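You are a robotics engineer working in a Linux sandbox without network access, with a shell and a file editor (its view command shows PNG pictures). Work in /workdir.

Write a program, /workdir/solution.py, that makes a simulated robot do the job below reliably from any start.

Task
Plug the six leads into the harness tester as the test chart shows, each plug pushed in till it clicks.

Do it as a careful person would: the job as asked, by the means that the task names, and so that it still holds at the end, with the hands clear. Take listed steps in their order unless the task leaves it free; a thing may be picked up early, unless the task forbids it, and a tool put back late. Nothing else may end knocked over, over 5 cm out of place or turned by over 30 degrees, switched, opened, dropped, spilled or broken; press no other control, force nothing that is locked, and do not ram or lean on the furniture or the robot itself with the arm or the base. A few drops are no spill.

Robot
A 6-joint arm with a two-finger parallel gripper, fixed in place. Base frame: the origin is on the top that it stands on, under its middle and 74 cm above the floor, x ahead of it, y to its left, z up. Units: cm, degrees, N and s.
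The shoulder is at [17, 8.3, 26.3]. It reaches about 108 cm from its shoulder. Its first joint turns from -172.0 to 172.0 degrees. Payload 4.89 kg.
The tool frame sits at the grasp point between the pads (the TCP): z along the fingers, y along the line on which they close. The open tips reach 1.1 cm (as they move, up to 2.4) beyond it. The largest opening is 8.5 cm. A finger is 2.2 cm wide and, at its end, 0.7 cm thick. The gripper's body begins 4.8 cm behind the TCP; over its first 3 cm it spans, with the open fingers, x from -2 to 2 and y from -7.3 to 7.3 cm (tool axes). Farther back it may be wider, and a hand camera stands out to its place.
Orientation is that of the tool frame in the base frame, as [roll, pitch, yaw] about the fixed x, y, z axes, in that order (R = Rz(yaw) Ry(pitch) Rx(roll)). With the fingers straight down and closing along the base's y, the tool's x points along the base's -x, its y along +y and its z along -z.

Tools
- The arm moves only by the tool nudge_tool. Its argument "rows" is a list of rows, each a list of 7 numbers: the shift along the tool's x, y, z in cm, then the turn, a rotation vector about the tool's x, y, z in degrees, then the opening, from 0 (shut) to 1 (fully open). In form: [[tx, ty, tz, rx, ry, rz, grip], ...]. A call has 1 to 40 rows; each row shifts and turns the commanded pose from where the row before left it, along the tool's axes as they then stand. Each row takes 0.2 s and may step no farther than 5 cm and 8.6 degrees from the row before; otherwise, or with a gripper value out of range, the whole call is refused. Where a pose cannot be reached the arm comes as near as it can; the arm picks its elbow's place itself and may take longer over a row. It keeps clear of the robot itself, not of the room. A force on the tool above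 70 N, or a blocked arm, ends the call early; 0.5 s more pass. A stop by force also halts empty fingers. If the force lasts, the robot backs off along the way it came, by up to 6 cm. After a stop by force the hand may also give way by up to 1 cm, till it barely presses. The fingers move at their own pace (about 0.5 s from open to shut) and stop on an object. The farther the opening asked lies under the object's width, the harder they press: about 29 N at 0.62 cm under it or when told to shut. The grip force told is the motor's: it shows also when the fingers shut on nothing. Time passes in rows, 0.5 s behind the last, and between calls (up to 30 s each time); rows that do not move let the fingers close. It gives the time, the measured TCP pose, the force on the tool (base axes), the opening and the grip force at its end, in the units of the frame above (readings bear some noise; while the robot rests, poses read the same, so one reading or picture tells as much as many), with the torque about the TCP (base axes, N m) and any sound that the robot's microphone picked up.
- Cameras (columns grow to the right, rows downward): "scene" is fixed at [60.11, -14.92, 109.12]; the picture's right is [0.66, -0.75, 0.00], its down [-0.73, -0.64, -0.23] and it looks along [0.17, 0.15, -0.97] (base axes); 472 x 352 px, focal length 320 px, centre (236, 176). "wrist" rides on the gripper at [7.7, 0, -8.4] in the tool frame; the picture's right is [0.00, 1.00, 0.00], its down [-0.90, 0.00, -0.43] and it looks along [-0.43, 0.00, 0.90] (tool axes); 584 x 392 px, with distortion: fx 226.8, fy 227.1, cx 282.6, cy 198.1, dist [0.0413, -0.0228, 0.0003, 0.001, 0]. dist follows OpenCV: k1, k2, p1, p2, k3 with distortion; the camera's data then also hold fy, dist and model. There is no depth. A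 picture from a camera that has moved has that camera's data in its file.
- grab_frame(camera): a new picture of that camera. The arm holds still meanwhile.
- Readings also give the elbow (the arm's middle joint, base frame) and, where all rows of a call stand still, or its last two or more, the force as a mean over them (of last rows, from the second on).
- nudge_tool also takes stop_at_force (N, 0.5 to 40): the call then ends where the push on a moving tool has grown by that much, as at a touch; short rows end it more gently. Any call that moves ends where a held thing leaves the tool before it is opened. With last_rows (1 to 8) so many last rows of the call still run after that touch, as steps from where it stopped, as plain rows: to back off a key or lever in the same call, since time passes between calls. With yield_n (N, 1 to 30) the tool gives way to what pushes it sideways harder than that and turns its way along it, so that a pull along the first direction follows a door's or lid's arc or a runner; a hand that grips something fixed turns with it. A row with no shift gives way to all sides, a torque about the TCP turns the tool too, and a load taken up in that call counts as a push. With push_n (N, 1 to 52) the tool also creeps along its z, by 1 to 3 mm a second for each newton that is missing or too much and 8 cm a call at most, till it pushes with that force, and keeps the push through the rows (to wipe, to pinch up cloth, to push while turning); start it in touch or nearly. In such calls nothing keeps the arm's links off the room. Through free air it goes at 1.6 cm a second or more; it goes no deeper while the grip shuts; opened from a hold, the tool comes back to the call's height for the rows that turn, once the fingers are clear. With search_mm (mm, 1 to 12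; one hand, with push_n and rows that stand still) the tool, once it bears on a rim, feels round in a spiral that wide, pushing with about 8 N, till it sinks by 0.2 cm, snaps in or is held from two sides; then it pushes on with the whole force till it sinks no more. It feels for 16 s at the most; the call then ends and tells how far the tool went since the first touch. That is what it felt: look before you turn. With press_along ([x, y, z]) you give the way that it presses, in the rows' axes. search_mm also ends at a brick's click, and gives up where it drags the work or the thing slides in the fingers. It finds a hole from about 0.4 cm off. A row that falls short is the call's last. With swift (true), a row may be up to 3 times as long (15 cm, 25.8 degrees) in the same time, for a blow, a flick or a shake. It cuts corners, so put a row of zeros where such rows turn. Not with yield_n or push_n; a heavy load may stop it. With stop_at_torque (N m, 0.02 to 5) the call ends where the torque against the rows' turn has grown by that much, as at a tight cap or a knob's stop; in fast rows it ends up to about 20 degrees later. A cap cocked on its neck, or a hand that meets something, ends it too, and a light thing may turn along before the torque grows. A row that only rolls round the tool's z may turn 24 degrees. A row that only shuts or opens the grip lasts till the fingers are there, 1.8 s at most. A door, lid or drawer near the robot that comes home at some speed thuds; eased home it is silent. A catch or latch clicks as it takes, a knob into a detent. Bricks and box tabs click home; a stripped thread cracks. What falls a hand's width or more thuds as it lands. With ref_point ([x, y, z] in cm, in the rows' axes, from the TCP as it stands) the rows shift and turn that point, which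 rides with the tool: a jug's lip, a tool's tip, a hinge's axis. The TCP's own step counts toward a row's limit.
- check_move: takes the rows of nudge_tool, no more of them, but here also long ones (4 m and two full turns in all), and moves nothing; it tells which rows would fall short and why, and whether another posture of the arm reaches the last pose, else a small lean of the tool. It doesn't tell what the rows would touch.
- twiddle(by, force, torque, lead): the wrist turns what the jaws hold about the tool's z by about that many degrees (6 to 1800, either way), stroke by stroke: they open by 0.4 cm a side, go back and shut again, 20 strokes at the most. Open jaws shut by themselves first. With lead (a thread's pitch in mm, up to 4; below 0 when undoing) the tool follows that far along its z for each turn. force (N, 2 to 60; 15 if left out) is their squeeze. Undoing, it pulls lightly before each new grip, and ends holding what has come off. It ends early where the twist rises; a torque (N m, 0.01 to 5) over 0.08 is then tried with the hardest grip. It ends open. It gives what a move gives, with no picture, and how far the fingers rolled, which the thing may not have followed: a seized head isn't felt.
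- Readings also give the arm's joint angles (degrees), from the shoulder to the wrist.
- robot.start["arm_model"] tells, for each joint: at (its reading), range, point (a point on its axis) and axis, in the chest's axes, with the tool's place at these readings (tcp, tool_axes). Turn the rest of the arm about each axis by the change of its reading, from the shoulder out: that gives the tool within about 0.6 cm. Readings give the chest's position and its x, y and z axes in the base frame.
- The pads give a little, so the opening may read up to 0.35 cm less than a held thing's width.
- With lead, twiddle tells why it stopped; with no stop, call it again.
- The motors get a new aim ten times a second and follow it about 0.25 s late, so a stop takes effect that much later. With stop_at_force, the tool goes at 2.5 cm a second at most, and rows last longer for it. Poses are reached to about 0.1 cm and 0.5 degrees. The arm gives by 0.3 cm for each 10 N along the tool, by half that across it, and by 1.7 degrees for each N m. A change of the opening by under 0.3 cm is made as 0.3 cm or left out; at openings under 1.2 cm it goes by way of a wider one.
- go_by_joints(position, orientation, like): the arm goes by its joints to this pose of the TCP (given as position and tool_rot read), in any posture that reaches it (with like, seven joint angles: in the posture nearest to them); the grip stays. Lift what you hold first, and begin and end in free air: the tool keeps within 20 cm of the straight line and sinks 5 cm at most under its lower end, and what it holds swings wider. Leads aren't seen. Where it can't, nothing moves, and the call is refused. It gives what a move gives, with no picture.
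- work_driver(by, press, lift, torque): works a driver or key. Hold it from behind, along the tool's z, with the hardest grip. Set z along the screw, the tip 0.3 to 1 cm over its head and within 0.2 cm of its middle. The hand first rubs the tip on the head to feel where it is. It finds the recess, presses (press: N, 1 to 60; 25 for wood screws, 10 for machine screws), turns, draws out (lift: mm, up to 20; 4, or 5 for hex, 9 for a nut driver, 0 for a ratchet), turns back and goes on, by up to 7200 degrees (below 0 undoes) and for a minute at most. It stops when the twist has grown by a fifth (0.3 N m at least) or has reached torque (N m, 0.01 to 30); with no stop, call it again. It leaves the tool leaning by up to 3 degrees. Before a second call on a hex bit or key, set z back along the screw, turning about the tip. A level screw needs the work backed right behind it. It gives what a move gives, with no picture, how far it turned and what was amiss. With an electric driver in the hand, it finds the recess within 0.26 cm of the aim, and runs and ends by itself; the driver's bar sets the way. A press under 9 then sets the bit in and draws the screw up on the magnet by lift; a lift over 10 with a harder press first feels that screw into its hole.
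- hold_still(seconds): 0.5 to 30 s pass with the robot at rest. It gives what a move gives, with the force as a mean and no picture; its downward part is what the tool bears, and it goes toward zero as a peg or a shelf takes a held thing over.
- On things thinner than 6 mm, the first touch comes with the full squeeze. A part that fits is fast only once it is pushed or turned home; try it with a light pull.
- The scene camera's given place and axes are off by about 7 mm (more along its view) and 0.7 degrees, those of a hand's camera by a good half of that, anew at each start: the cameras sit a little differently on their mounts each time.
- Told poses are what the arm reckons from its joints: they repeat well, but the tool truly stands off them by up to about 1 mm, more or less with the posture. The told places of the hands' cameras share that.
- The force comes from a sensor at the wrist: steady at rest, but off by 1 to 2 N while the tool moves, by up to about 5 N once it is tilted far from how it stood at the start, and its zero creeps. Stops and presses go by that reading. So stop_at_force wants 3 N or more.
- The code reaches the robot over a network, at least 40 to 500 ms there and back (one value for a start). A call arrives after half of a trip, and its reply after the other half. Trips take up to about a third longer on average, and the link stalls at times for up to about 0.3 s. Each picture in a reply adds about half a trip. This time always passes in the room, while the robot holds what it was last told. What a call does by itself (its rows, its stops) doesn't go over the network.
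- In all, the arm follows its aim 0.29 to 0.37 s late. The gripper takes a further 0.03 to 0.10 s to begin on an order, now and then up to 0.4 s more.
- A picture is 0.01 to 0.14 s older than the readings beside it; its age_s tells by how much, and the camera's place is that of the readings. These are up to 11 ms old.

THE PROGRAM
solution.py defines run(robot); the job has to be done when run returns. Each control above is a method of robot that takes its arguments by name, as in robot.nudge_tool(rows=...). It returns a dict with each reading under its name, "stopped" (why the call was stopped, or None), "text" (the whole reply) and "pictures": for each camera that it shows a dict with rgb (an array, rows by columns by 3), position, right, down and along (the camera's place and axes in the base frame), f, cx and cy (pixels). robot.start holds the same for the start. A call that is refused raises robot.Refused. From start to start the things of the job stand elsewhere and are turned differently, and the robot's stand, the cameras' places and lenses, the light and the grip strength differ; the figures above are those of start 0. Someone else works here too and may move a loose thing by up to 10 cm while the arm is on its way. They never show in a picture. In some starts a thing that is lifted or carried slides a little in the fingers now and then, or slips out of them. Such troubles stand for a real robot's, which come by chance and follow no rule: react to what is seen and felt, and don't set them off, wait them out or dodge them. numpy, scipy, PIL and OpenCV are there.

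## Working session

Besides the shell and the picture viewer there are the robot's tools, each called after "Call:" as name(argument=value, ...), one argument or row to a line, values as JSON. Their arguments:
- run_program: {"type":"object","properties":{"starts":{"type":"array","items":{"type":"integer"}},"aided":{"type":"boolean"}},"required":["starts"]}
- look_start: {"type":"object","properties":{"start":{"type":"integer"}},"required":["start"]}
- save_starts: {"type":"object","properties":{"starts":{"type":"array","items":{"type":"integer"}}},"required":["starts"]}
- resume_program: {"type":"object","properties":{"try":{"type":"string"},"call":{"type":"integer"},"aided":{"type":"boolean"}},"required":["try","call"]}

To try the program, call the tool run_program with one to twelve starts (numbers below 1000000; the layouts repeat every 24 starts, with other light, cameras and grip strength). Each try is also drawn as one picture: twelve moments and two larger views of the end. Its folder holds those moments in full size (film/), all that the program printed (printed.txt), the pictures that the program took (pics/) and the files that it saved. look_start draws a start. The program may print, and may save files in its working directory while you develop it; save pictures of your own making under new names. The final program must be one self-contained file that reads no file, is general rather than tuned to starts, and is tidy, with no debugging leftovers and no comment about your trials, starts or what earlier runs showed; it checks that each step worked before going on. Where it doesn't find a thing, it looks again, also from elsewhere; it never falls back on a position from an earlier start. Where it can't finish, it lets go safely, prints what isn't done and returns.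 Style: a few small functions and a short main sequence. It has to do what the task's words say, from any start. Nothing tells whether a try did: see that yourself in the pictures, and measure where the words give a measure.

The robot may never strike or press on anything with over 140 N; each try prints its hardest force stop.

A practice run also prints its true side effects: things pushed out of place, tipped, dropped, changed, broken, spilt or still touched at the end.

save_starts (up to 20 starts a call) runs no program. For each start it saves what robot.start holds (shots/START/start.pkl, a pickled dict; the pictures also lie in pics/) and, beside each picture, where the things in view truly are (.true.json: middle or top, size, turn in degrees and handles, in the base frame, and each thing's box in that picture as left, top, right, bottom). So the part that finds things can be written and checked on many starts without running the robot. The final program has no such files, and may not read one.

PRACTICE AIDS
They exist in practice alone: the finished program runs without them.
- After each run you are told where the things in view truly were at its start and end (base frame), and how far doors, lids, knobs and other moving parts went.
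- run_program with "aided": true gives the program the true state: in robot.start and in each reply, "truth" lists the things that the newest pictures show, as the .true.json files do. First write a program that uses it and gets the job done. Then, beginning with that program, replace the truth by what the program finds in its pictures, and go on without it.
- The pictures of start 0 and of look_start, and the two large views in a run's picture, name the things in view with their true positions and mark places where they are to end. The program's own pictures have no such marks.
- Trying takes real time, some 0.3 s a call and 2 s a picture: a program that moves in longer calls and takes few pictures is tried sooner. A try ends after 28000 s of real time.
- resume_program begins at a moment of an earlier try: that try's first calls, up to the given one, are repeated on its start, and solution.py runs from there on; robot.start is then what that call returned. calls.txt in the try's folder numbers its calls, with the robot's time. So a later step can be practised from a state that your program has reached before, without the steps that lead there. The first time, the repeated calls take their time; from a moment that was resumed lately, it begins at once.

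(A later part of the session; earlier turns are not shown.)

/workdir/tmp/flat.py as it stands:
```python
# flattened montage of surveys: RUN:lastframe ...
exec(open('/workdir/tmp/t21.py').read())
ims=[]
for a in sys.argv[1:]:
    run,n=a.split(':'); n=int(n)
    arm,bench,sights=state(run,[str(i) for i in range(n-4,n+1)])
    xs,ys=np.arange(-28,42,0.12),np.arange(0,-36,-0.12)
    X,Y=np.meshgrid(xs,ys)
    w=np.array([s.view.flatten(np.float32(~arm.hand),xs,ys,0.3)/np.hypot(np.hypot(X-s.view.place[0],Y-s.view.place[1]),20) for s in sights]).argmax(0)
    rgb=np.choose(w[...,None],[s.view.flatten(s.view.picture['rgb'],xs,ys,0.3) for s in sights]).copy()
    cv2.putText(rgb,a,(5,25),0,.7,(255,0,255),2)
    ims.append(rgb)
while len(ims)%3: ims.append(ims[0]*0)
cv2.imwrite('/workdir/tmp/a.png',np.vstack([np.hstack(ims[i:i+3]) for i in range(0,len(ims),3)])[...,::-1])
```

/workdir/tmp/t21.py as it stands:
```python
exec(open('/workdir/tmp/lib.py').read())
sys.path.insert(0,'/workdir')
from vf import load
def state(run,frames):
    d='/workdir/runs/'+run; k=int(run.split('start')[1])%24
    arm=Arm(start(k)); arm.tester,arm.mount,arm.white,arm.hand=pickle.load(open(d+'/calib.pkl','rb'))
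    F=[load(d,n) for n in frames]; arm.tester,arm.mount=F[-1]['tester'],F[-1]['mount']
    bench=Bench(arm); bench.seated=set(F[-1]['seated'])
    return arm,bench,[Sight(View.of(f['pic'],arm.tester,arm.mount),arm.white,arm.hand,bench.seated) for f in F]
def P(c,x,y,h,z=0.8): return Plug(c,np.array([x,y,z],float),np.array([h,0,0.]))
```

Call:
run_program(
  starts=[0,2,4,7,8,9,10,11,15,17,12,13],
)

```text
start 0: the program ran to its end; ended at 310 s after 106 calls; force stops 0; side effects: none; picture: runs/053_start0/film.png
truly, at the start (base frame, cm): red lead middle [87.7, 4.2, 0.3]; red plug middle [79.6, 13.5, 0.8], turned 27.0 degrees; red plug middle [84.5, 16.2, 0.8], turned 28.0 degrees; blue lead middle [45.6, -8.7, 0.3]; blue plug middle [44.7, 3.7, 0.8], turned -9.0 degrees; blue plug middle [50.3, 2.8, 0.8], turned -9.0 degrees; yellow lead middle [100.0, -0.8, 0.3]; yellow plug middle [102.4, 11.4, 0.8], turned -24.0 degrees; yellow plug middle [107.5, 9.1, 0.8], turned -24.0 degrees; white lead middle [62.9, -6.7, 0.3]; white plug middle [57.2, 4.3, 0.8], turned 14.0 degrees; white plug middle [62.7, 5.7, 0.8], turned 14.0 degrees; orange lead middle [68.0, 1.7, 0.3]; orange plug middle [67.0, 14.6, 0.8], turned -28.0 degrees; orange plug middle [72.0, 11.9, 0.8], turned -28.0 degrees; black lead middle [90.7, -3.2, 0.4]
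truly, at the end (base frame, cm): red lead middle [87.1, 3.9, 0.3]; red plug middle [79.5, 13.6, 0.8], turned 23.0 degrees; red plug middle [84.5, 16.2, 0.8], turned 25.0 degrees; yellow lead middle [100.0, -0.8, 0.3]; yellow plug middle [102.4, 11.4, 0.8], turned -25.0 degrees; yellow plug middle [107.5, 9.1, 0.8], turned -24.0 degrees; white lead middle [62.9, -6.7, 0.3]; white plug middle [57.2, 4.3, 0.8], turned 14.0 degrees; white plug middle [62.7, 5.7, 0.8], turned 14.0 degrees; orange lead middle [68.0, 1.7, 0.3]; orange plug middle [67.0, 14.6, 0.8], turned -28.0 degrees; orange plug middle [72.0, 11.9, 0.8], turned -28.0 degrees; black lead middle [85.7, -6.3, 0.8]; black plug middle [75.4, -1.3, 0.8], turned -89.0 degrees; black plug middle [78.4, 1.9, 1.0], turned -152.0 degrees

start 2: the program ran to its end; ended at 371 s after 119 calls; force stops 0; side effects: none; picture: runs/053_start2/film.png
truly, at the start (base frame, cm): red lead middle [83.2, 3.5, 0.3]; red plug middle [80.1, 15.5, 0.8], turned 1.0 degrees; red plug middle [85.7, 15.7, 0.8], turned 1.0 degrees; blue lead middle [35.6, 2.6, 0.3]; blue plug middle [39.5, 14.4, 0.8], turned -31.0 degrees; blue plug middle [44.3, 11.5, 0.8], turned -31.0 degrees; yellow lead middle [97.0, -11.2, 0.3]; yellow plug middle [94.9, 1.0, 0.8], turned -3.0 degrees; yellow plug middle [100.5, 0.7, 0.8], turned -3.0 degrees; white lead middle [65.4, -7.1, 0.5]; white plug middle [57.6, 2.6, 0.8], turned 27.0 degrees; white plug middle [62.8, 5.1, 0.8], turned 25.0 degrees; orange lead middle [65.2, -3.7, 0.4]; orange plug middle [70.4, 7.5, 0.8], turned -37.0 degrees; orange plug middle [74.9, 4.1, 0.8], turned -37.0 degrees; black lead middle [97.7, 2.7, 0.4]
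truly, at the end (base frame, cm): red lead middle [83.2, 3.5, 0.3]; red plug middle [80.1, 15.5, 0.8], turned 1.0 degrees; red plug middle [85.7, 15.7, 0.8], turned 1.0 degrees; blue lead middle [35.6, 2.6, 0.3]; blue plug middle [44.3, 11.5, 0.8], turned -32.0 degrees; yellow lead middle [97.0, -11.3, 0.3]; yellow plug middle [95.0, 0.8, 0.8], turned -4.0 degrees; yellow plug middle [100.5, 0.7, 0.8], turned -5.0 degrees; white lead middle [51.6, -3.8, 0.5]; white plug middle [50.8, 9.7, 0.8], turned -166.0 degrees; white plug middle [43.0, 4.8, 0.8], turned -161.0 degrees; orange lead middle [72.4, -2.4, 0.3]; orange plug middle [65.1, 7.1, 0.8], turned 11.0 degrees; black lead middle [78.5, -11.4, 0.6]; black plug middle [80.9, 0.4, 1.2], turned 28.0 degrees; black plug middle [64.7, -11.3, 0.8], turned 121.0 degrees

start 4: the program ran to its end; ended at 128 s after 63 calls; force stops 0; side effects: none; picture: runs/053_start4/film.png
truly, at the start (base frame, cm): red lead middle [87.5, -4.0, 0.3]; red plug middle [78.3, 4.4, 0.8], turned 35.0 degrees; red plug middle [82.9, 7.5, 0.8], turned 35.0 degrees; blue lead middle [38.5, 4.5, 0.3]; blue plug middle [42.3, 16.3, 0.8], turned -31.0 degrees; blue plug middle [47.1, 13.4, 0.8], turned -31.0 degrees; yellow lead middle [103.6, 5.0, 0.3]; white lead middle [52.9, -7.2, 0.3]; white plug middle [56.6, 4.6, 0.8], turned -30.0 degrees; white plug middle [61.4, 1.8, 0.8], turned -30.0 degrees; orange lead middle [64.5, 0.9, 0.3]; orange plug middle [59.7, 12.4, 0.8], turned -28.0 degrees; orange plug middle [64.7, 9.8, 0.8], turned -28.0 degrees; black lead middle [85.0, 3.7, 0.9]
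truly, at the end (base frame, cm): red lead middle [87.3, -4.2, 0.3]; red plug middle [77.6, 3.7, 0.8], turned 36.0 degrees; red plug middle [82.8, 7.4, 0.8], turned 32.0 degrees; blue lead middle [38.5, 4.5, 0.3]; blue plug middle [42.3, 16.3, 0.8], turned -31.0 degrees; blue plug middle [47.1, 13.4, 0.8], turned -31.0 degrees; yellow lead middle [103.6, 5.0, 0.3]; white lead middle [52.9, -7.2, 0.3]; white plug middle [56.6, 4.6, 0.8], turned -30.0 degrees; white plug middle [61.4, 1.8, 0.8], turned -30.0 degrees; orange lead middle [64.5, 0.9, 0.3]; orange plug middle [59.7, 12.4, 0.8], turned -28.0 degrees; orange plug middle [64.7, 9.8, 0.8], turned -28.0 degrees; black lead middle [71.7, -2.7, 0.6]; black plug middle [69.2, 9.1, 0.8], turned -5.0 degrees; black plug middle [74.7, 9.4, 0.8], turned 1.0 degrees

start 7: the program ran to its end; ended at 160 s after 64 calls; force stops 0; side effects: none; picture: runs/053_start7/film.png
truly, at the start (base frame, cm): red lead middle [82.0, 0.5, 0.3]; red plug middle [82.6, 12.6, 0.8], turned -15.0 degrees; red plug middle [88.0, 11.7, 0.8], turned -17.0 degrees; blue lead middle [40.7, 0.7, 0.3]; blue plug middle [38.1, 12.8, 0.8], turned -1.0 degrees; blue plug middle [43.7, 12.7, 0.8], turned -1.0 degrees; yellow lead middle [99.2, -3.8, 0.5]; yellow plug middle [104.4, 7.4, 0.8], turned -38.0 degrees; yellow plug middle [108.8, 4.2, 0.8], turned -40.0 degrees; white lead middle [60.7, -7.1, 0.3]; white plug middle [57.9, 4.9, 0.8], turned 0.0 degrees; white plug middle [63.5, 4.9, 0.8], turned 0.0 degrees; orange lead middle [71.4, -5.4, 0.3]; orange plug middle [68.9, 6.8, 0.8], turned 2.0 degrees; orange plug middle [72.8, 6.5, 0.8], turned 7.0 degrees; black lead middle [103.5, -2.5, 0.4]
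truly, at the end (base frame, cm): red lead middle [82.0, 0.5, 0.3]; red plug middle [82.6, 12.6, 0.8], turned -15.0 degrees; red plug middle [88.0, 11.7, 0.8], turned -17.0 degrees; blue lead middle [40.6, 0.7, 0.3]; blue plug middle [38.1, 12.8, 0.8], turned -1.0 degrees; blue plug middle [43.7, 12.7, 0.8], turned -4.0 degrees; yellow lead middle [50.3, -3.2, 0.3]; yellow plug middle [44.5, 6.2, 0.8], turned 2.0 degrees; yellow plug middle [49.5, 10.4, 0.8], turned 11.0 degrees; white lead middle [60.7, -7.1, 0.3]; white plug middle [57.9, 4.9, 0.8], turned 0.0 degrees; white plug middle [63.5, 4.9, 0.8], turned 0.0 degrees; orange lead middle [71.4, -5.4, 0.3]; orange plug middle [68.9, 6.8, 0.8], turned 2.0 degrees; orange plug middle [72.8, 6.5, 0.8], turned 7.0 degrees; black lead middle [93.9, -5.4, 0.3]

start 8: the program ran to its end; ended at 203 s after 85 calls; force stops 0; side effects: none; picture: runs/053_start8/film.png
truly, at the start (base frame, cm): red lead middle [51.8, -3.5, 0.4]; red plug middle [46.1, -14.5, 0.8], turned 139.0 degrees; red plug middle [41.9, -10.9, 0.8], turned 139.0 degrees; blue lead middle [73.7, -41.4, 0.3]; blue plug middle [70.6, -53.4, 0.8], turned 152.0 degrees; blue plug middle [65.6, -50.8, 0.8], turned 152.0 degrees; yellow lead middle [41.2, 20.7, 0.3]; yellow plug middle [36.9, 9.1, 0.8], turned 146.0 degrees; yellow plug middle [32.2, 12.2, 0.8], turned 146.0 degrees; white lead middle [74.4, -12.7, 0.4]; white plug middle [71.9, -24.8, 0.8], turned 155.0 degrees; white plug middle [66.8, -22.5, 0.9], turned 157.0 degrees; orange lead middle [62.7, -18.9, 0.3]; orange plug middle [52.6, -26.2, 0.8], turned 113.0 degrees; orange plug middle [50.4, -21.1, 0.8], turned 113.0 degrees; black lead middle [51.4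, 1.1, 0.4]
truly, at the end (base frame, cm): red lead middle [58.6, -0.2, 0.5]; red plug middle [46.6, -9.3, 0.8], turned 119.0 degrees; red plug middle [48.2, 2.8, 1.0], turned 119.0 degrees; yellow lead middle [41.2, 20.7, 0.3]; yellow plug middle [36.9, 9.1, 0.8], turned 146.0 degrees; yellow plug middle [32.2, 12.2, 0.8], turned 146.0 degrees; white lead middle [76.9, -20.5, 0.5]; orange lead middle [62.3, -18.2, 0.3]; orange plug middle [52.7, -26.2, 0.8], turned 115.0 degrees; orange plug middle [50.4, -21.1, 0.8], turned 116.0 degrees; black lead middle [48.2, 2.7, 0.4]; black plug middle [38.5, -4.5, 0.8], turned -45.0 degrees; black plug middle [37.2, 3.8, 0.9], turned -107.0 degrees

start 9: the program ran to its end; ended at 336 s after 117 calls; force stops 0; side effects: none; picture: runs/053_start9/film.png
truly, at the start (base frame, cm): red lead middle [83.5, -6.0, 0.4]; red plug middle [77.9, 5.2, 0.8], turned 15.0 degrees; red plug middle [83.3, 6.4, 0.8], turned 14.0 degrees; blue lead middle [45.7, -3.6, 0.3]; blue plug middle [41.2, 8.0, 0.8], turned 8.0 degrees; blue plug middle [46.7, 8.8, 0.8], turned 8.0 degrees; yellow lead middle [106.1, -3.9, 0.3]; yellow plug middle [105.3, 8.5, 0.8], turned -9.0 degrees; yellow plug middle [110.9, 7.6, 0.8], turned -9.0 degrees; white lead middle [63.4, -5.8, 0.3]; white plug middle [55.6, 3.8, 0.8], turned 26.0 degrees; white plug middle [60.6, 6.3, 0.8], turned 26.0 degrees; orange lead middle [75.4, 4.3, 0.5]; orange plug middle [72.3, 16.3, 0.8], turned -1.0 degrees; orange plug middle [77.9, 16.2, 0.8], turned -1.0 degrees; black lead middle [89.7, -3.9, 0.4]
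truly, at the end (base frame, cm): red lead middle [96.0, 12.7, 0.9]; red plug middle [83.9, 10.3, 0.8], turned -71.0 degrees; red plug middle [85.0, 8.5, 1.0], turned -77.0 degrees; blue lead middle [45.7, -3.6, 0.3]; blue plug middle [41.2, 8.0, 0.8], turned 8.0 degrees; blue plug middle [46.7, 8.8, 0.8], turned 8.0 degrees; yellow lead middle [106.1, -3.9, 0.3]; yellow plug middle [105.3, 8.5, 0.8], turned -9.0 degrees; yellow plug middle [110.9, 7.6, 0.8], turned -9.0 degrees; white lead middle [63.7, -5.5, 0.3]; white plug middle [55.6, 3.8, 0.8], turned 26.0 degrees; white plug middle [60.6, 6.5, 0.8], turned 31.0 degrees; orange lead middle [73.4, -3.1, 0.5]; orange plug middle [78.2, 6.4, 0.9], turned -171.0 degrees; black lead middle [89.1, -3.5, 0.5]; black plug middle [89.4, 7.3, 0.8], turned -142.0 degrees

start 10: the program ran to its end; ended at 208 s after 84 calls; force stops 0; side effects: none; picture: runs/053_start10/film.png
truly, at the start (base frame, cm): red lead middle [74.7, 4.6, 0.4]; red plug middle [77.8, 16.6, 0.8], turned -26.0 degrees; red plug middle [82.7, 14.1, 0.8], turned -28.0 degrees; blue lead middle [44.6, 2.7, 0.3]; blue plug middle [42.6, 15.0, 0.8], turned -4.0 degrees; blue plug middle [48.2, 14.6, 0.8], turned -4.0 degrees; yellow lead middle [102.3, -2.5, 0.3]; yellow plug middle [104.0, 9.8, 0.8], turned -21.0 degrees; yellow plug middle [109.2, 7.8, 0.8], turned -21.0 degrees; white lead middle [58.7, -4.3, 0.3]; white plug middle [53.3, 6.8, 0.8], turned 13.0 degrees; white plug middle [58.7, 8.1, 0.8], turned 13.0 degrees; orange lead middle [76.6, -4.4, 0.4]; orange plug middle [70.1, 6.5, 0.8], turned 21.0 degrees; orange plug middle [72.8, 6.5, 1.2], turned 36.0 degrees; black lead middle [92.1, -2.8,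 0.3]
truly, at the end (base frame, cm): red lead middle [77.6, 4.4, 1.9]; red plug middle [76.3, 16.7, 1.0], turned -51.0 degrees; red plug middle [82.0, 15.6, 1.0], turned 67.0 degrees; blue lead middle [44.6, 2.7, 0.3]; blue plug middle [42.6, 15.0, 0.8], turned -4.0 degrees; blue plug middle [48.2, 14.6, 0.8], turned -4.0 degrees; yellow lead middle [102.3, -2.5, 0.3]; yellow plug middle [104.0, 9.8, 0.8], turned -21.0 degrees; yellow plug middle [109.2, 7.8, 0.8], turned -21.0 degrees; white lead middle [59.1, -4.3, 0.3]; white plug middle [53.3, 6.8, 0.8], turned 13.0 degrees; white plug middle [58.7, 8.0, 0.8], turned 18.0 degrees; orange lead middle [73.0, -6.8, 1.2]; orange plug middle [76.1, 4.6, 1.1], turned 176.0 degrees; orange plug middle [74.2, 4.7, 1.1], turned 114.0 degrees; black lead middle [92.1, -2.8, 0.3]

start 11: the program ran to its end; ended at 132 s after 63 calls; force stops 0; side effects: none; picture: runs/053_start11/film.png
truly, at the start (base frame, cm): red lead middle [82.1, 2.3, 0.3]; red plug middle [81.0, 14.6, 0.8], turned -8.0 degrees; red plug middle [86.5, 13.9, 0.8], turned -8.0 degrees; blue lead middle [40.4, 0.8, 0.3]; blue plug middle [39.3, 13.2, 0.8], turned -8.0 degrees; blue plug middle [44.8, 12.4, 0.8], turned -8.0 degrees; yellow lead middle [99.4, -7.0, 0.5]; yellow plug middle [103.2, 4.4, 0.8], turned -38.0 degrees; yellow plug middle [109.0, 1.6, 0.8], turned -33.0 degrees; white lead middle [56.0, -1.6, 0.3]; white plug middle [52.6, 10.3, 0.8], turned 3.0 degrees; white plug middle [58.2, 10.6, 0.8], turned 3.0 degrees; orange lead middle [69.2, 0.4, 0.3]; orange plug middle [65.6, 12.3, 0.8], turned 4.0 degrees; orange plug middle [71.2, 12.6, 0.8], turned 4.0 degrees; black lead middle [98.4, -7.6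, 0.5]
truly, at the end (base frame, cm): red lead middle [82.0, 2.3, 0.3]; red plug middle [81.0, 14.6, 0.8], turned -8.0 degrees; red plug middle [86.5, 13.9, 0.8], turned -9.0 degrees; blue lead middle [40.4, 0.8, 0.3]; blue plug middle [39.3, 13.2, 0.8], turned -8.0 degrees; blue plug middle [44.8, 12.4, 0.8], turned -8.0 degrees; yellow lead middle [71.1, -3.9, 0.4]; yellow plug middle [61.0, 3.8, 0.8], turned 29.0 degrees; yellow plug middle [72.5, 10.4, 0.8], turned 6.0 degrees; white lead middle [56.0, -1.6, 0.3]; white plug middle [52.6, 10.3, 0.8], turned 3.0 degrees; white plug middle [58.2, 10.6, 0.8], turned 3.0 degrees; orange lead middle [69.6, 1.0, 0.3]; orange plug middle [65.6, 12.3, 0.8], turned 3.0 degrees; orange plug middle [70.7, 13.7, 0.8], turned 7.0 degrees; black lead middle [97.2, -2.8, 0.4]

start 15: the program ran to its end; ended at 157 s after 63 calls; force stops 0; side effects: none; picture: runs/053_start15/film.png
truly, at the start (base frame, cm): red lead middle [85.0, 1.0, 0.3]; red plug middle [80.5, 12.6, 0.8], turned 8.0 degrees; red plug middle [86.0, 13.4, 0.8], turned 8.0 degrees; blue lead middle [36.8, -1.7, 0.3]; blue plug middle [40.1, 10.2, 0.8], turned -29.0 degrees; blue plug middle [45.0, 7.5, 0.8], turned -29.0 degrees; yellow lead middle [105.4, 1.5, 0.4]; yellow plug middle [104.9, 13.9, 0.9], turned -8.0 degrees; yellow plug middle [110.3, 12.9, 0.8], turned -11.0 degrees; white lead middle [52.7, 0.7, 0.3]; white plug middle [52.8, 13.1, 0.8], turned -13.0 degrees; white plug middle [58.2, 11.8, 0.8], turned -13.0 degrees; orange lead middle [67.0, 1.7, 0.3]; orange plug middle [65.5, 14.0, 0.8], turned -6.0 degrees; orange plug middle [71.1, 13.4, 0.8], turned -6.0 degrees; black lead middle [100.9, 3.6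, 0.5]
truly, at the end (base frame, cm): red lead middle [85.0, 1.0, 0.3]; red plug middle [80.5, 12.6, 0.8], turned 8.0 degrees; red plug middle [86.0, 13.4, 0.8], turned 8.0 degrees; blue lead middle [36.8, -1.7, 0.3]; blue plug middle [40.1, 10.2, 0.8], turned -29.0 degrees; blue plug middle [45.0, 7.5, 0.8], turned -29.0 degrees; yellow lead middle [73.6, -1.5, 0.5]; yellow plug middle [75.1, 11.0, 0.8], turned -176.0 degrees; yellow plug middle [72.9, 10.1, 0.8], turned 169.0 degrees; white lead middle [52.7, 0.7, 0.3]; white plug middle [52.8, 13.1, 0.8], turned -13.0 degrees; white plug middle [58.2, 11.8, 0.8], turned -13.0 degrees; orange lead middle [67.0, 1.7, 0.3]; orange plug middle [65.5, 14.0, 0.8], turned -6.0 degrees; orange plug middle [71.1, 13.5, 0.8], turned -6.0 degrees; black lead middle [99.6, 3.3, 2.1]

start 17: the program ran to its end; ended at 354 s after 118 calls; force stops 0; side effects: none; picture: runs/053_start17/film.png
truly, at the start (base frame, cm): red lead middle [86.1, 0.7, 0.3]; blue lead middle [43.4, 2.9, 0.3]; blue plug middle [39.7, 14.7, 0.8], turned 4.0 degrees; blue plug middle [45.3, 15.1, 0.8], turned 4.0 degrees; yellow lead middle [102.2, -14.0, 0.0]; yellow plug middle [101.2, -2.4, 0.9], turned -14.0 degrees; yellow plug middle [106.0, -1.9, 0.8], turned -4.0 degrees; white lead middle [62.1, -4.4, 0.3]; white plug middle [57.4, 7.0, 0.8], turned 9.0 degrees; white plug middle [62.9, 7.9, 0.8], turned 9.0 degrees; orange lead middle [71.0, 3.7, 0.3]; orange plug middle [65.7, 15.0, 0.8], turned 12.0 degrees; orange plug middle [71.2, 16.1, 0.8], turned 12.0 degrees; black lead middle [95.2, -5.1, 0.5]; black plug middle [89.1, 6.0, 0.8], turned 16.0 degrees; black plug middle [94.5, 7.0, 0.8], turned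 15.0 degrees
truly, at the end (base frame, cm): red lead middle [90.2, 1.4, 0.4]; red plug middle [84.4, 11.3, 0.8], turned 32.0 degrees; red plug middle [79.7, 7.4, 0.8], turned 75.0 degrees; blue lead middle [43.2, 2.9, 0.3]; blue plug middle [39.7, 14.7, 0.8], turned 4.0 degrees; blue plug middle [45.3, 15.2, 0.8], turned 5.0 degrees; yellow lead middle [94.4, -11.9, 0.2]; yellow plug middle [87.2, 0.5, 0.8], turned 13.0 degrees; yellow plug middle [105.4, -2.1, 0.8], turned -37.0 degrees; white lead middle [63.2, -4.1, 0.3]; white plug middle [57.4, 7.1, 0.8], turned 15.0 degrees; white plug middle [62.9, 8.1, 0.8], turned 12.0 degrees; orange lead middle [70.5, 3.9, 0.3]; black lead middle [53.0, -8.0, 1.4]; black plug middle [49.7, 1.8, 0.9], turned -50.0 degrees; black plug middle [55.8, 0.7, 1.2], turned 51.0 degrees

start 12: the program ran to its end; ended at 291 s after 109 calls; force stops 0; side effects: none; picture: runs/053_start12/film.png
truly, at the start (base frame, cm): red lead middle [80.0, 2.0, 0.8]; red plug middle [79.3, 15.0, 0.8], turned -4.0 degrees; red plug middle [85.6, 12.5, 0.8], turned -12.0 degrees; blue lead middle [42.7, -1.7, 0.3]; blue plug middle [42.1, 10.6, 0.8], turned -10.0 degrees; blue plug middle [47.6, 9.7, 0.8], turned -10.0 degrees; yellow lead middle [101.4, 5.4, 0.3]; yellow plug middle [105.7, 17.1, 0.8], turned -33.0 degrees; yellow plug middle [110.4, 14.0, 0.8], turned -33.0 degrees; white lead middle [58.8, 3.2, 0.3]; white plug middle [57.3, 15.5, 0.8], turned -6.0 degrees; white plug middle [62.9, 14.9, 0.8], turned -6.0 degrees; orange lead middle [75.8, -5.7, 0.3]; orange plug middle [70.9, 5.6, 0.8], turned 11.0 degrees; orange plug middle [76.3, 6.7, 0.8], turned 8.0 degrees; black lead middle [87.4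, -6.2, 0.3]
truly, at the end (base frame, cm): red lead middle [53.6, -10.1, 1.5]; red plug middle [59.4, -5.3, 1.4], turned -140.0 degrees; red plug middle [50.3, 5.0, 0.8], turned 176.0 degrees; blue lead middle [42.7, -1.7, 0.3]; blue plug middle [42.1, 10.6, 0.8], turned -10.0 degrees; blue plug middle [47.6, 9.7, 0.8], turned -10.0 degrees; yellow lead middle [101.4, 5.4, 0.3]; yellow plug middle [105.7, 17.1, 0.8], turned -33.0 degrees; yellow plug middle [110.4, 14.0, 0.8], turned -33.0 degrees; white lead middle [58.8, 3.2, 0.3]; white plug middle [57.3, 15.5, 0.8], turned -6.0 degrees; white plug middle [62.9, 14.9, 0.8], turned -6.0 degrees; orange lead middle [75.5, -5.1, 0.3]; orange plug middle [70.8, 5.7, 0.8], turned 9.0 degrees; orange plug middle [75.3, 7.8, 0.8], turned 9.0 degrees; black lead middle [91.4, -10.0, 0.7]

start 13: the program ran to its end; ended at 369 s after 120 calls; force stops 0; side effects: none; picture: runs/053_start13/film.png
truly, at the start (base frame, cm): red lead middle [82.9, -3.8, 0.4]; red plug middle [78.4, 7.8, 0.8], turned 9.0 degrees; red plug middle [84.2, 8.6, 0.8], turned 6.0 degrees; blue lead middle [50.9, -7.7, 0.3]; blue plug middle [45.9, 3.7, 0.8], turned 10.0 degrees; blue plug middle [51.4, 4.7, 0.8], turned 10.0 degrees; yellow lead middle [100.5, -2.5, 0.3]; white lead middle [61.8, 4.8, 0.3]; white plug middle [56.2, 15.9, 0.8], turned 14.0 degrees; white plug middle [61.6, 17.1, 0.8], turned 14.0 degrees; orange lead middle [79.8, 2.5, 0.3]; orange plug middle [72.8, 12.5, 0.8], turned 21.0 degrees; orange plug middle [77.9, 14.8, 0.8], turned 22.0 degrees; black lead middle [85.7, 3.2, 0.5]; black plug middle [84.1, 15.1, 0.8], turned -2.0 degrees; black plug middle [89.7, 14.6, 0.8], turned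 -3.0 degrees
truly, at the end (base frame, cm): red lead middle [41.0, -7.0, 0.5]; red plug middle [44.8, 6.9, 0.8], turned -22.0 degrees; red plug middle [47.1, -0.5, 1.4], turned 1.0 degrees; blue lead middle [51.3, -7.3, 0.3]; blue plug middle [46.8, 4.4, 0.8], turned 13.0 degrees; blue plug middle [51.4, 4.7, 0.8], turned 10.0 degrees; yellow lead middle [100.6, -2.4, 0.3]; white lead middle [61.8, 4.8, 0.3]; white plug middle [56.2, 15.9, 0.8], turned 14.0 degrees; white plug middle [61.6, 17.1, 0.8], turned 14.0 degrees; orange lead middle [79.9, 2.5, 0.3]; orange plug middle [72.7, 12.6, 0.8], turned 21.0 degrees; orange plug middle [77.9, 14.8, 0.8], turned 21.0 degrees; black lead middle [88.7, -12.2, 0.2]; black plug middle [87.6, -0.8, 0.9], turned -130.0 degrees; black plug middle [71.5, -11.5, 1.0], turned -106.0 degrees
```

```bash
cd /workdir; A=""; for k in 0 2 4 7 8 9 10 11 15 17 12 13; do n=$(grep END runs/053_start$k/log.txt | awk '{print substr($2,2)}'); A="$A 053_start$k:$n"; echo L$k $(grep -E 'LIFT|lane |TROUBLE|stopped' runs/053_start$k/log.txt | sed -E 's/^\[c[0-9]+ (f[0-9]+)[^]]*\]/\1/' | tr -s ' ' | cut -c1-70 | tr '\n' '|'); done; sed -i 's/np.arange(-28,42,0.12),np.arange(0,-36,-0.12)/np.arange(-42,42,0.13),np.arange(0,-38,-0.13)/' tmp/flat.py; python tmp/flat.py $A
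```

```text
L0 f12 LIFT black [ 10.3 -27.2 2.5] [-10. 0. 5.] 0.59 27.7 0.4|f13 lane [ 11. -31.9 2.8] [90. 0. 5.] 0.4|f18 LIFT black [ 15.5 -29.1 2.5] [15. 0. 5.] 0.14 26.0 0.36|f19 lane [ 12. -30.4 2.8] [90. 0. 5.] 0.36|f24 LIFT black [ 12.3 -28.4 2.5] [36. 0. 5.] 0.26 28.6 0.33|f25 lane [ 11. -32.8 2.8] [90. 0. 5.] 0.33|
L2 f12 LIFT white [ -5.2 -31.9 2.5] [13. 0. 5.] 0.71 26.7 0.32|f13 lane [-23. -31. 2.8] [90. 0. 5.] 0.28|f18 LIFT black [ 21.2 -23.5 2.5] [-30. 0. 5.] 0.26 26.6 0.36|f19 lane [-15. -30.9 2.8] [90. 0. 5.] 0.36|f24 LIFT black [-10.9 -27.6 2.5] [13. 0. 5.] 0.23 28.4 0.36|f25 lane [-13. -32.6 2.8] [90. 0. 5.] 0.36|f30 LIFT orange [-15.5 -27.9 2.5] [19. 0. 5.] 1.11 25.8 0.36|f31 lane [ -3. -30.3 2.8] [90. 0. 5.] 0.36|
L4 f12 LIFT black [ 5.3 -23.1 2.7] [62. 0. 25.] 0.16 25.6 0.37|f13 lane [ -4. -30. 3.] [90. 0. 25.] 0.37|
L7 f12 LIFT yellow [ 16.9 -27.4 2.5] [-1. 0. 5.] 0.72 26.7 0.32|f13 lane [-25. -31. 2.8] [90. 0. 5.] 0.32|
L8 f12 LIFT white [ -7.5 -32.3 2.7] [33. 0. 25.] 0.39 28.1 0.32|f13 lane [-19. -32.3 3. ] [90. 0. 25.] 0.32|f18 LIFT red [ 13. -23.8 2.5] [-7. 0. 5.] 0.75 28.7 0.36|f19 lane [ 6. -32.8 2.8] [-90. 0. 5.] 0.36|
L9 f12 LIFT orange [ -0.6 -23.4 2.5] [75. 0. 5.] 0.15 25.5 0.35|f13 lane [ -5. -30. 2.8] [90. 0. 5.] 0.35|f18 LIFT orange [ -1. -28. 2.5] [-18. 0. 5.] 0.29 27.8 0.35|f19 lane [ -6. -32. 2.8] [90. 0. 5.] 0.35|f24 LIFT black [ 14.3 -31.7 2.5] [-39. 0. 5.] 0.22 25.9 0.32|f25 lane [ 12. -30.3 2.8] [90. 0. 5.] 0.32|f30 LIFT orange [ -0.3 -28.9 2.7] [156. 0. 25.] 0.22 25.9 0.35|f31 lane [ -3. -30.3 3. ] [90. 0. 25.] 0.35|
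L10 f12 LIFT orange [ 5.5 -28.4 2.5] [15. 0. 5.] 0.62 27.8 0.36|f13 lane [ -8. -32. 2.8] [90. 0. 5.] 0.33|f18 LIFT orange [ -3.3 -29.1 2.7] [180. 0. 25.] 0.22 25.5 0.33|f19 lane [ -6. -30. 3.] [90. 0. 25.] 0.33|
L11 f12 LIFT yellow [ 17.4 -31.5 2.5] [11. 0. 5.] 0.88 26.8 0.37|f13 lane [ -4. -31.1 2.8] [90. 0. 5.] 0.37|
L15 f12 LIFT yellow [ 28.6 -27.1 2.7] [-62. 0. 25.] 0.76 25.5 0.42|f13 lane [ -3. -30. 3.] [90. 0. 25.] 0.34|
L17 f12 LIFT black [ 17.6 -29.1 2.5] [23. 0. 5.] 0.79 29.6 0.35|f13 lane [ 10. -33.7 2.8] [90. 0. 5.] 0.35|f18 LIFT red [ 14.9 -23.9 2.5] [16. 0. 5.] 1.04 26.8 0.35|f19 lane [ 12. -31.1 2.8] [90. 0. 5.] 0.35|f24 LIFT black [ 16.4 -32. 2.5] [22. 0. 5.] 0.38 25.8 0.35|f25 lane [ 0. -30.2 2.8] [90. 0. 5.] 0.35|f30 LIFT black [ 2.7 -30.5 2.5] [-52. 0. 5.] 0.14 25.5 0.31|f31 lane [-23. -30. 2.8] [90. 0. 5.] 0.31|
L12 f12 LIFT red [ 0.9 -25.8 2.5] [66. 0. 5.] 0.47 25.5 0.35|f13 lane [ 12. -30. 2.8] [90. 0. 5.] 0.35|f18 LIFT red [ 8.1 -27.9 2.5] [33. 0. 5.] 0.38 28.8 0.35|f19 lane [ 11. -32.9 2.8] [90. 0. 5.] 0.35|f24 LIFT red [ 15.3 -32.5 2.7] [-21. 0. 25.] 0.45 25.5 0.32|f25 lane [-21. -30. 3.] [90. 0. 25.] 0.32|
L13 f12 LIFT black [ 6.4 -22.4 2.5] [31. 0. 5.] 0.2 27.5 0.32|f13 lane [ 10. -31.8 2.8] [90. 0. 5.] 0.32|f18 LIFT red [ 10.3 -27.9 2.5] [-3. 0. 5.] 0.28 28.6 0.32|f19 lane [-36. -32.8 2.8] [-90. 0. 5.] 0.28|f24 LIFT black [ 15.7 -27.1 2.5] [10. 0. 5.] 0.27 28.6 0.32|f25 lane [ 11. -32.8 2.8] [90. 0. 5.] 0.32|f30 LIFT black [ 8.5 -31.7 2.5] [79. 0. 5.] 0.56 31.6 0.37|f31 lane [ 9. -35.5 2.8] [90. 0. 5.] 0.32|
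```

View /workdir/tmp/a.png

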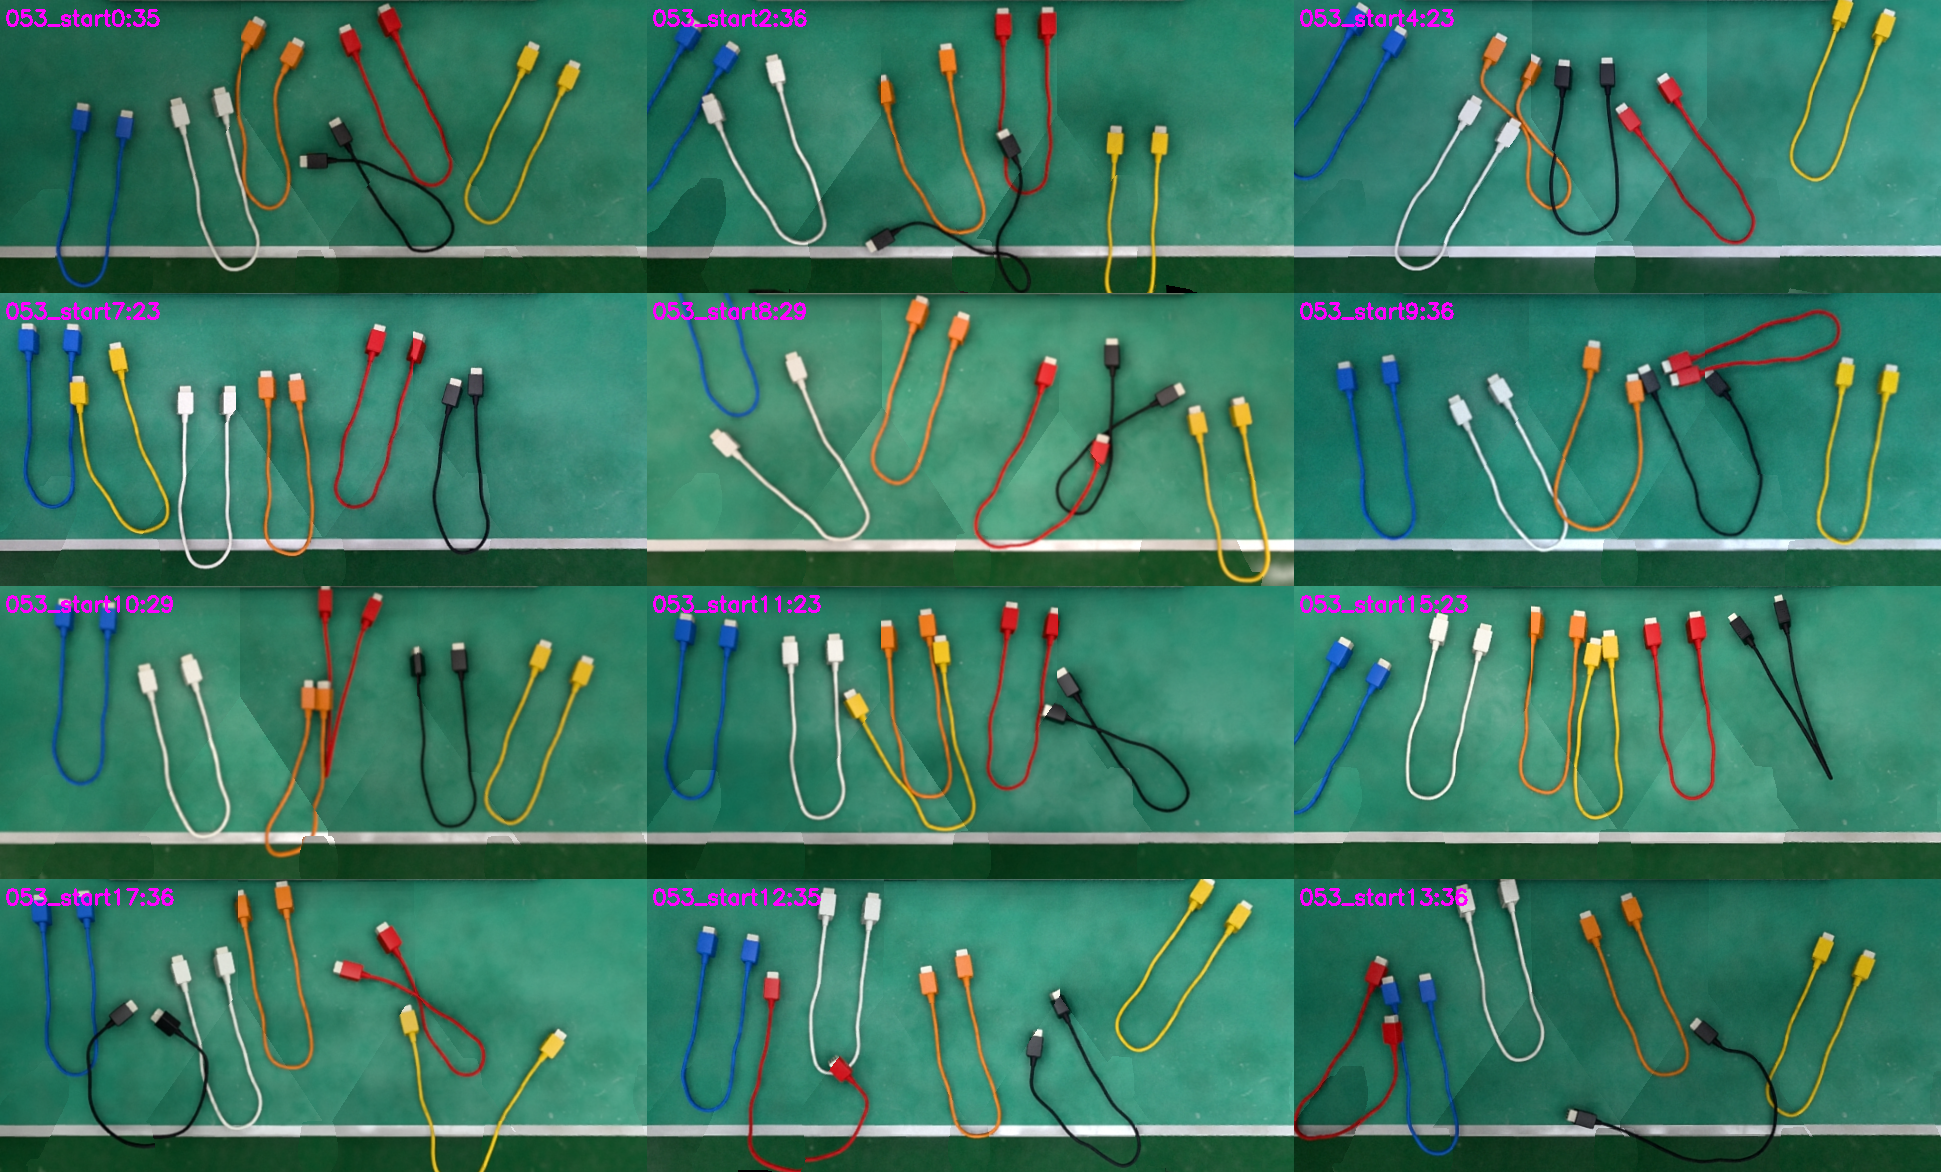

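```bash
cd /workdir && cp old/v8f/p*.py .; cat so.sh; W=100 ./so.sh 051_start392 | tail -n 95
```

```text
#!/bin/bash
# order + unusual lines
for r in "$@"; do echo "== $r"; grep -v 'socket\|aside\|push \|hold\| out \|grasp\|] {\|LEAD\|regrip\|pinch 0.[23]\|tamp' runs/$r/log.txt | sed 's/ TRUE.*//; s/ T\[.*//; s/\[c[0-9]* f\([0-9]*\) t[0-9]* w[0-9]*\]/f\1/; s/TROUBLE the /!/; s/TROUBLE /!/; s/ 0\.0\x27/\x27/g; s/\x27//g; s/  */ /g; s/\.\([] ]\)/\1/g; s/ 0\.8 \]/]/; s/ 0 0 *\]/]/; s/plug //' | cut -c1-${W:-130}; done
f193 orange A5 [-11.9 -4 0.8] [61.7] 0.73 1.14
f193 stopped: stopped in row 3: the arm was blocked (forearm on something outside); the commanded po
f193 landed p[-6.32 -7.35 7.77] a[61.9 0.2 46.9] F[0.8 0.6 0.9]
f193 !fingers came down on something
f199 orange A5 [-11.9 -4.01] [61.6] 0.73 1.38
f201 stopped: stopped in row 11: the arm was blocked (forearm on something outside); the commanded p
f201 landed p[-9.82 -7.06 5.46] a[47.8 0.1 47.4] F[0.9 1.1 1 ]
f201 !fingers came down on something
f207 orange A5 [-11.91 -4.03] [61.7] 0.73 1.4
f209 stopped: stopped in row 3: the arm was blocked (forearm on something outside); the commanded po
f209 landed p[-6.31 -7.47 8.02] a[62 0.2 47.4] F[0.1 0.4 1 ]
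f209 !fingers came down on something
f215 orange A5 [-11.9 -3.99] [61.6] 0.72 1.77
f217 stopped: stopped in row 11: the arm was blocked (forearm on something outside); the commanded p
f217 landed p[-9.71 -6.87 5.47] a[47.7 0.4 47.2] F[0.8 0.5 1 ]
f217 !fingers came down on something
f223 orange A5 [-11.91 -4.03] [61.8] 0.73 1.78
f225 stopped: stopped in row 3: the arm was blocked (forearm on something outside); the commanded po
f225 landed p[-6.25 -7.39 7.92] a[61.8 0.1 47 ] F[0.6 0.1 0.4]
f225 !fingers came down on something
f231 orange A5 [-11.9 -4.01] [61.7] 0.72 2.01
f233 stopped: stopped in row 11: the arm was blocked (forearm on something outside); the commanded p
f233 landed p[-9.65 -7.02 5.38] a[48 0.1 47.2] F[1.3 0.3 0.3]
f233 !fingers came down on something
f239 orange A5 [-11.91 -4.02] [61.7] 0.73 2.06
f241 stopped: stopped in row 2: the arm was blocked (forearm on something outside); the commanded po
f241 landed p[-6.14 -7.15 7.99] a[61.8 -0.2 47.2] F[0.8 0.1 0.2]
f241 !fingers came down on something
f247 orange A5 [-11.9 -4.01] [61.6] 0.72 2.29
f249 stopped: stopped in row 11: the arm was blocked (forearm on something outside); the commanded p
f249 landed p[-9.77 -6.94 5.42] a[48 -0.2 47.1] F[0.8 0.3 0.2]
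f249 !fingers came down on something
f255 orange A5 [-11.92 -4] [61.7] 0.73 2.33
f255 stopped: stopped in row 3: the arm was blocked (forearm on something outside); the commanded po
f255 landed p[-6.26 -7.33 7.95] a[61.8 0.2 47.1] F[ 1.4 -0 -0.1]
f255 !fingers came down on something
f261 orange A5 [-11.92 -4.01] [61.5] 0.73 2.59
f263 pull orange 2.93 1.03 [] [-8.5 -5.7 2.7] [65 0 25] lift 0.7 by [ 11 -14.8]
f263 pull stopped p[ -3.43 -12.65 3.38] a[82.5 -0.5 25.3] F[1.7 1.6 0.1]
f268 ORDER bla0.0 blu0.0 yel0.0
f271 black A6 [-5.5 -6.09 1.14] [ 46.2 0 -10.7] 0.89 0.39
f272 lay down [ 8.8 -20 0.8] [46] -30
f275 black A6 [ 12.82 -23.7 1.19] [151.8 -0 26.3] 0.76 None
f277 pull black 0.88 0.09 [] [ 14.3 -21.3 2.5] [-36 0 5] lift 4.0 by [-16.6 -3.6]
f280 black A6 [ -3.08 -23.53 1.22] [ 93.1 -15.1 19.9] 0.88 0.05
f280 stopped: stopped in row 3: the arm was blocked (forearm on something outside); the commanded po
f280 !black is not between the fingers
f285 black A6 [ -3.01 -23.8 1.22] [99.8 -0 21.8] 0.84 0.02
f285 stopped: stopped in row 3: the arm was blocked (forearm on something outside); the commanded po
f287 lay down [ -0.9 -20.9 0.8] [89] 0
f290 black A6 [ -1.45 -22.26 1 ] [ 91.2 -17.6 -0.1] 0.92 0.05
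f293 failed the did not enter A6
f293 lay down [ -1.5 -22.2 1 ] [ 86 -18 -0] 0
f293 !did not enter A6
f298 black A6 [ -1.55 -22.47 0.95] [ 93 -18.2 0.4] 0.91 0.05
f306 ORDER blu0.0 yel0.0
f309 blue B1 [-33.31 5.09] [17.2] 0.89 None
f311 pull blue 0.66 0.21 [] [-30.1 -4.2 2.7] [17 0 25] lift 0.7 by [ 8.3 -18.4]
f314 blue B1 [-24.64 -13.4] [17.8] 0.89 0.07
f319 blue A2 [-21.51 -17.06] [80.2] 0.89 0.01
f326 ORDER yel0.0
f329 yellow A3 [ 29.35 -17.05] [11.3] 0.9 0.12
f334 yellow B4 [ 10.27 -21.69] [-93.8] 0.89 0.02
f362 ORDER ora0.0
f371 orange A5 [-10.45 -9.2] [74.9] 0.69 1.99
f373 pull orange 3.05 0.8 [] [ 7.5 -16.1 2.5] [88 0 5] lift 0.7 by [5.5 1.1]
f376 orange A5 [ -6.32 -10.66] [69.6] 0.64 1.44
f379 !another lead is between the fingers with the orange plug
f390 orange A5 [ -7.23 -10.42] [72.6] 0.63 1.77
f392 pull orange 2.79 0.58 [] [ 10.6 -17.2 2.5] [94 0 5] lift 0.7 by [ 4.9 -9.4]
f392 pull stopped p[ 13.95 -23.45 3.09] a[93.9 0.1 4.7] F[ 0.7 3 -0.8]
f404 orange A5 [ -2.79 -11.1 1.3 ] [41 -0 10.4] 0.75 2.28
f406 pull orange nose 1.65 0.72 [] [-3.6 -9.6 3.6] [27 0 22] lift 0.3 by [-7.7 1.2]
f406 pinch 1.65
f417 orange A5 [-8.37 -9.84] [60.6] 0.69 1.95
f417 [heard: pop]
f418 !another lead is between the fingers with the orange plug
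f420 [heard: pop]
f436 orange A5 [ -8.4 -10.19] [67.3] 0.61 1.72
f437 !another lead is between the fingers with the orange plug
f451 orange A5 [ -8.42 -10.24] [68.1] 0.57 2.33
f453 pull orange 1.59 0.56 [] [ 9 -18.4 2.5] [89 0 5] lift 0.7 by [ 6.5 -10.7]
f453 pull stopped p[ 12.17 -23.33 3.19] a[89 -0.5 5.1] F[ 1.1 2.6 -0.8]
f456 orange A5 [-3.83 -9.94] [37.1] 0.85 1.58
f456 !fingers ran into something
f461 orange A5 [ -3.9 -10.58] [41.6] 0.84 1.29
f461 !fingers ran into something
f466 orange A5 [ -4.12 -10.53] [43.3] 0.84 0.92
f473 ORDER whi0.0 bla0.4
f476 white A4 [-3.68 -2.17 1.12] [170.9 0 11.3] 0.68 None
f478 pull white 3.52 0.68 [] [-4.1 -6.5 3.5] [-168 0 5] lift 4.0 by [ 2.4 -5.3]
f481 white A4 [-1.87 -7.19 1.42] [ -0.9 0 -17.9] 0.94 0.48
f482 !another lead is between the fingers with the white plug
f487 white A4 [-1.85 -7.06 1.41] [-12.8 0 -16.9] 0.93 0.37
f489 CAPPED [A4, A6]
```

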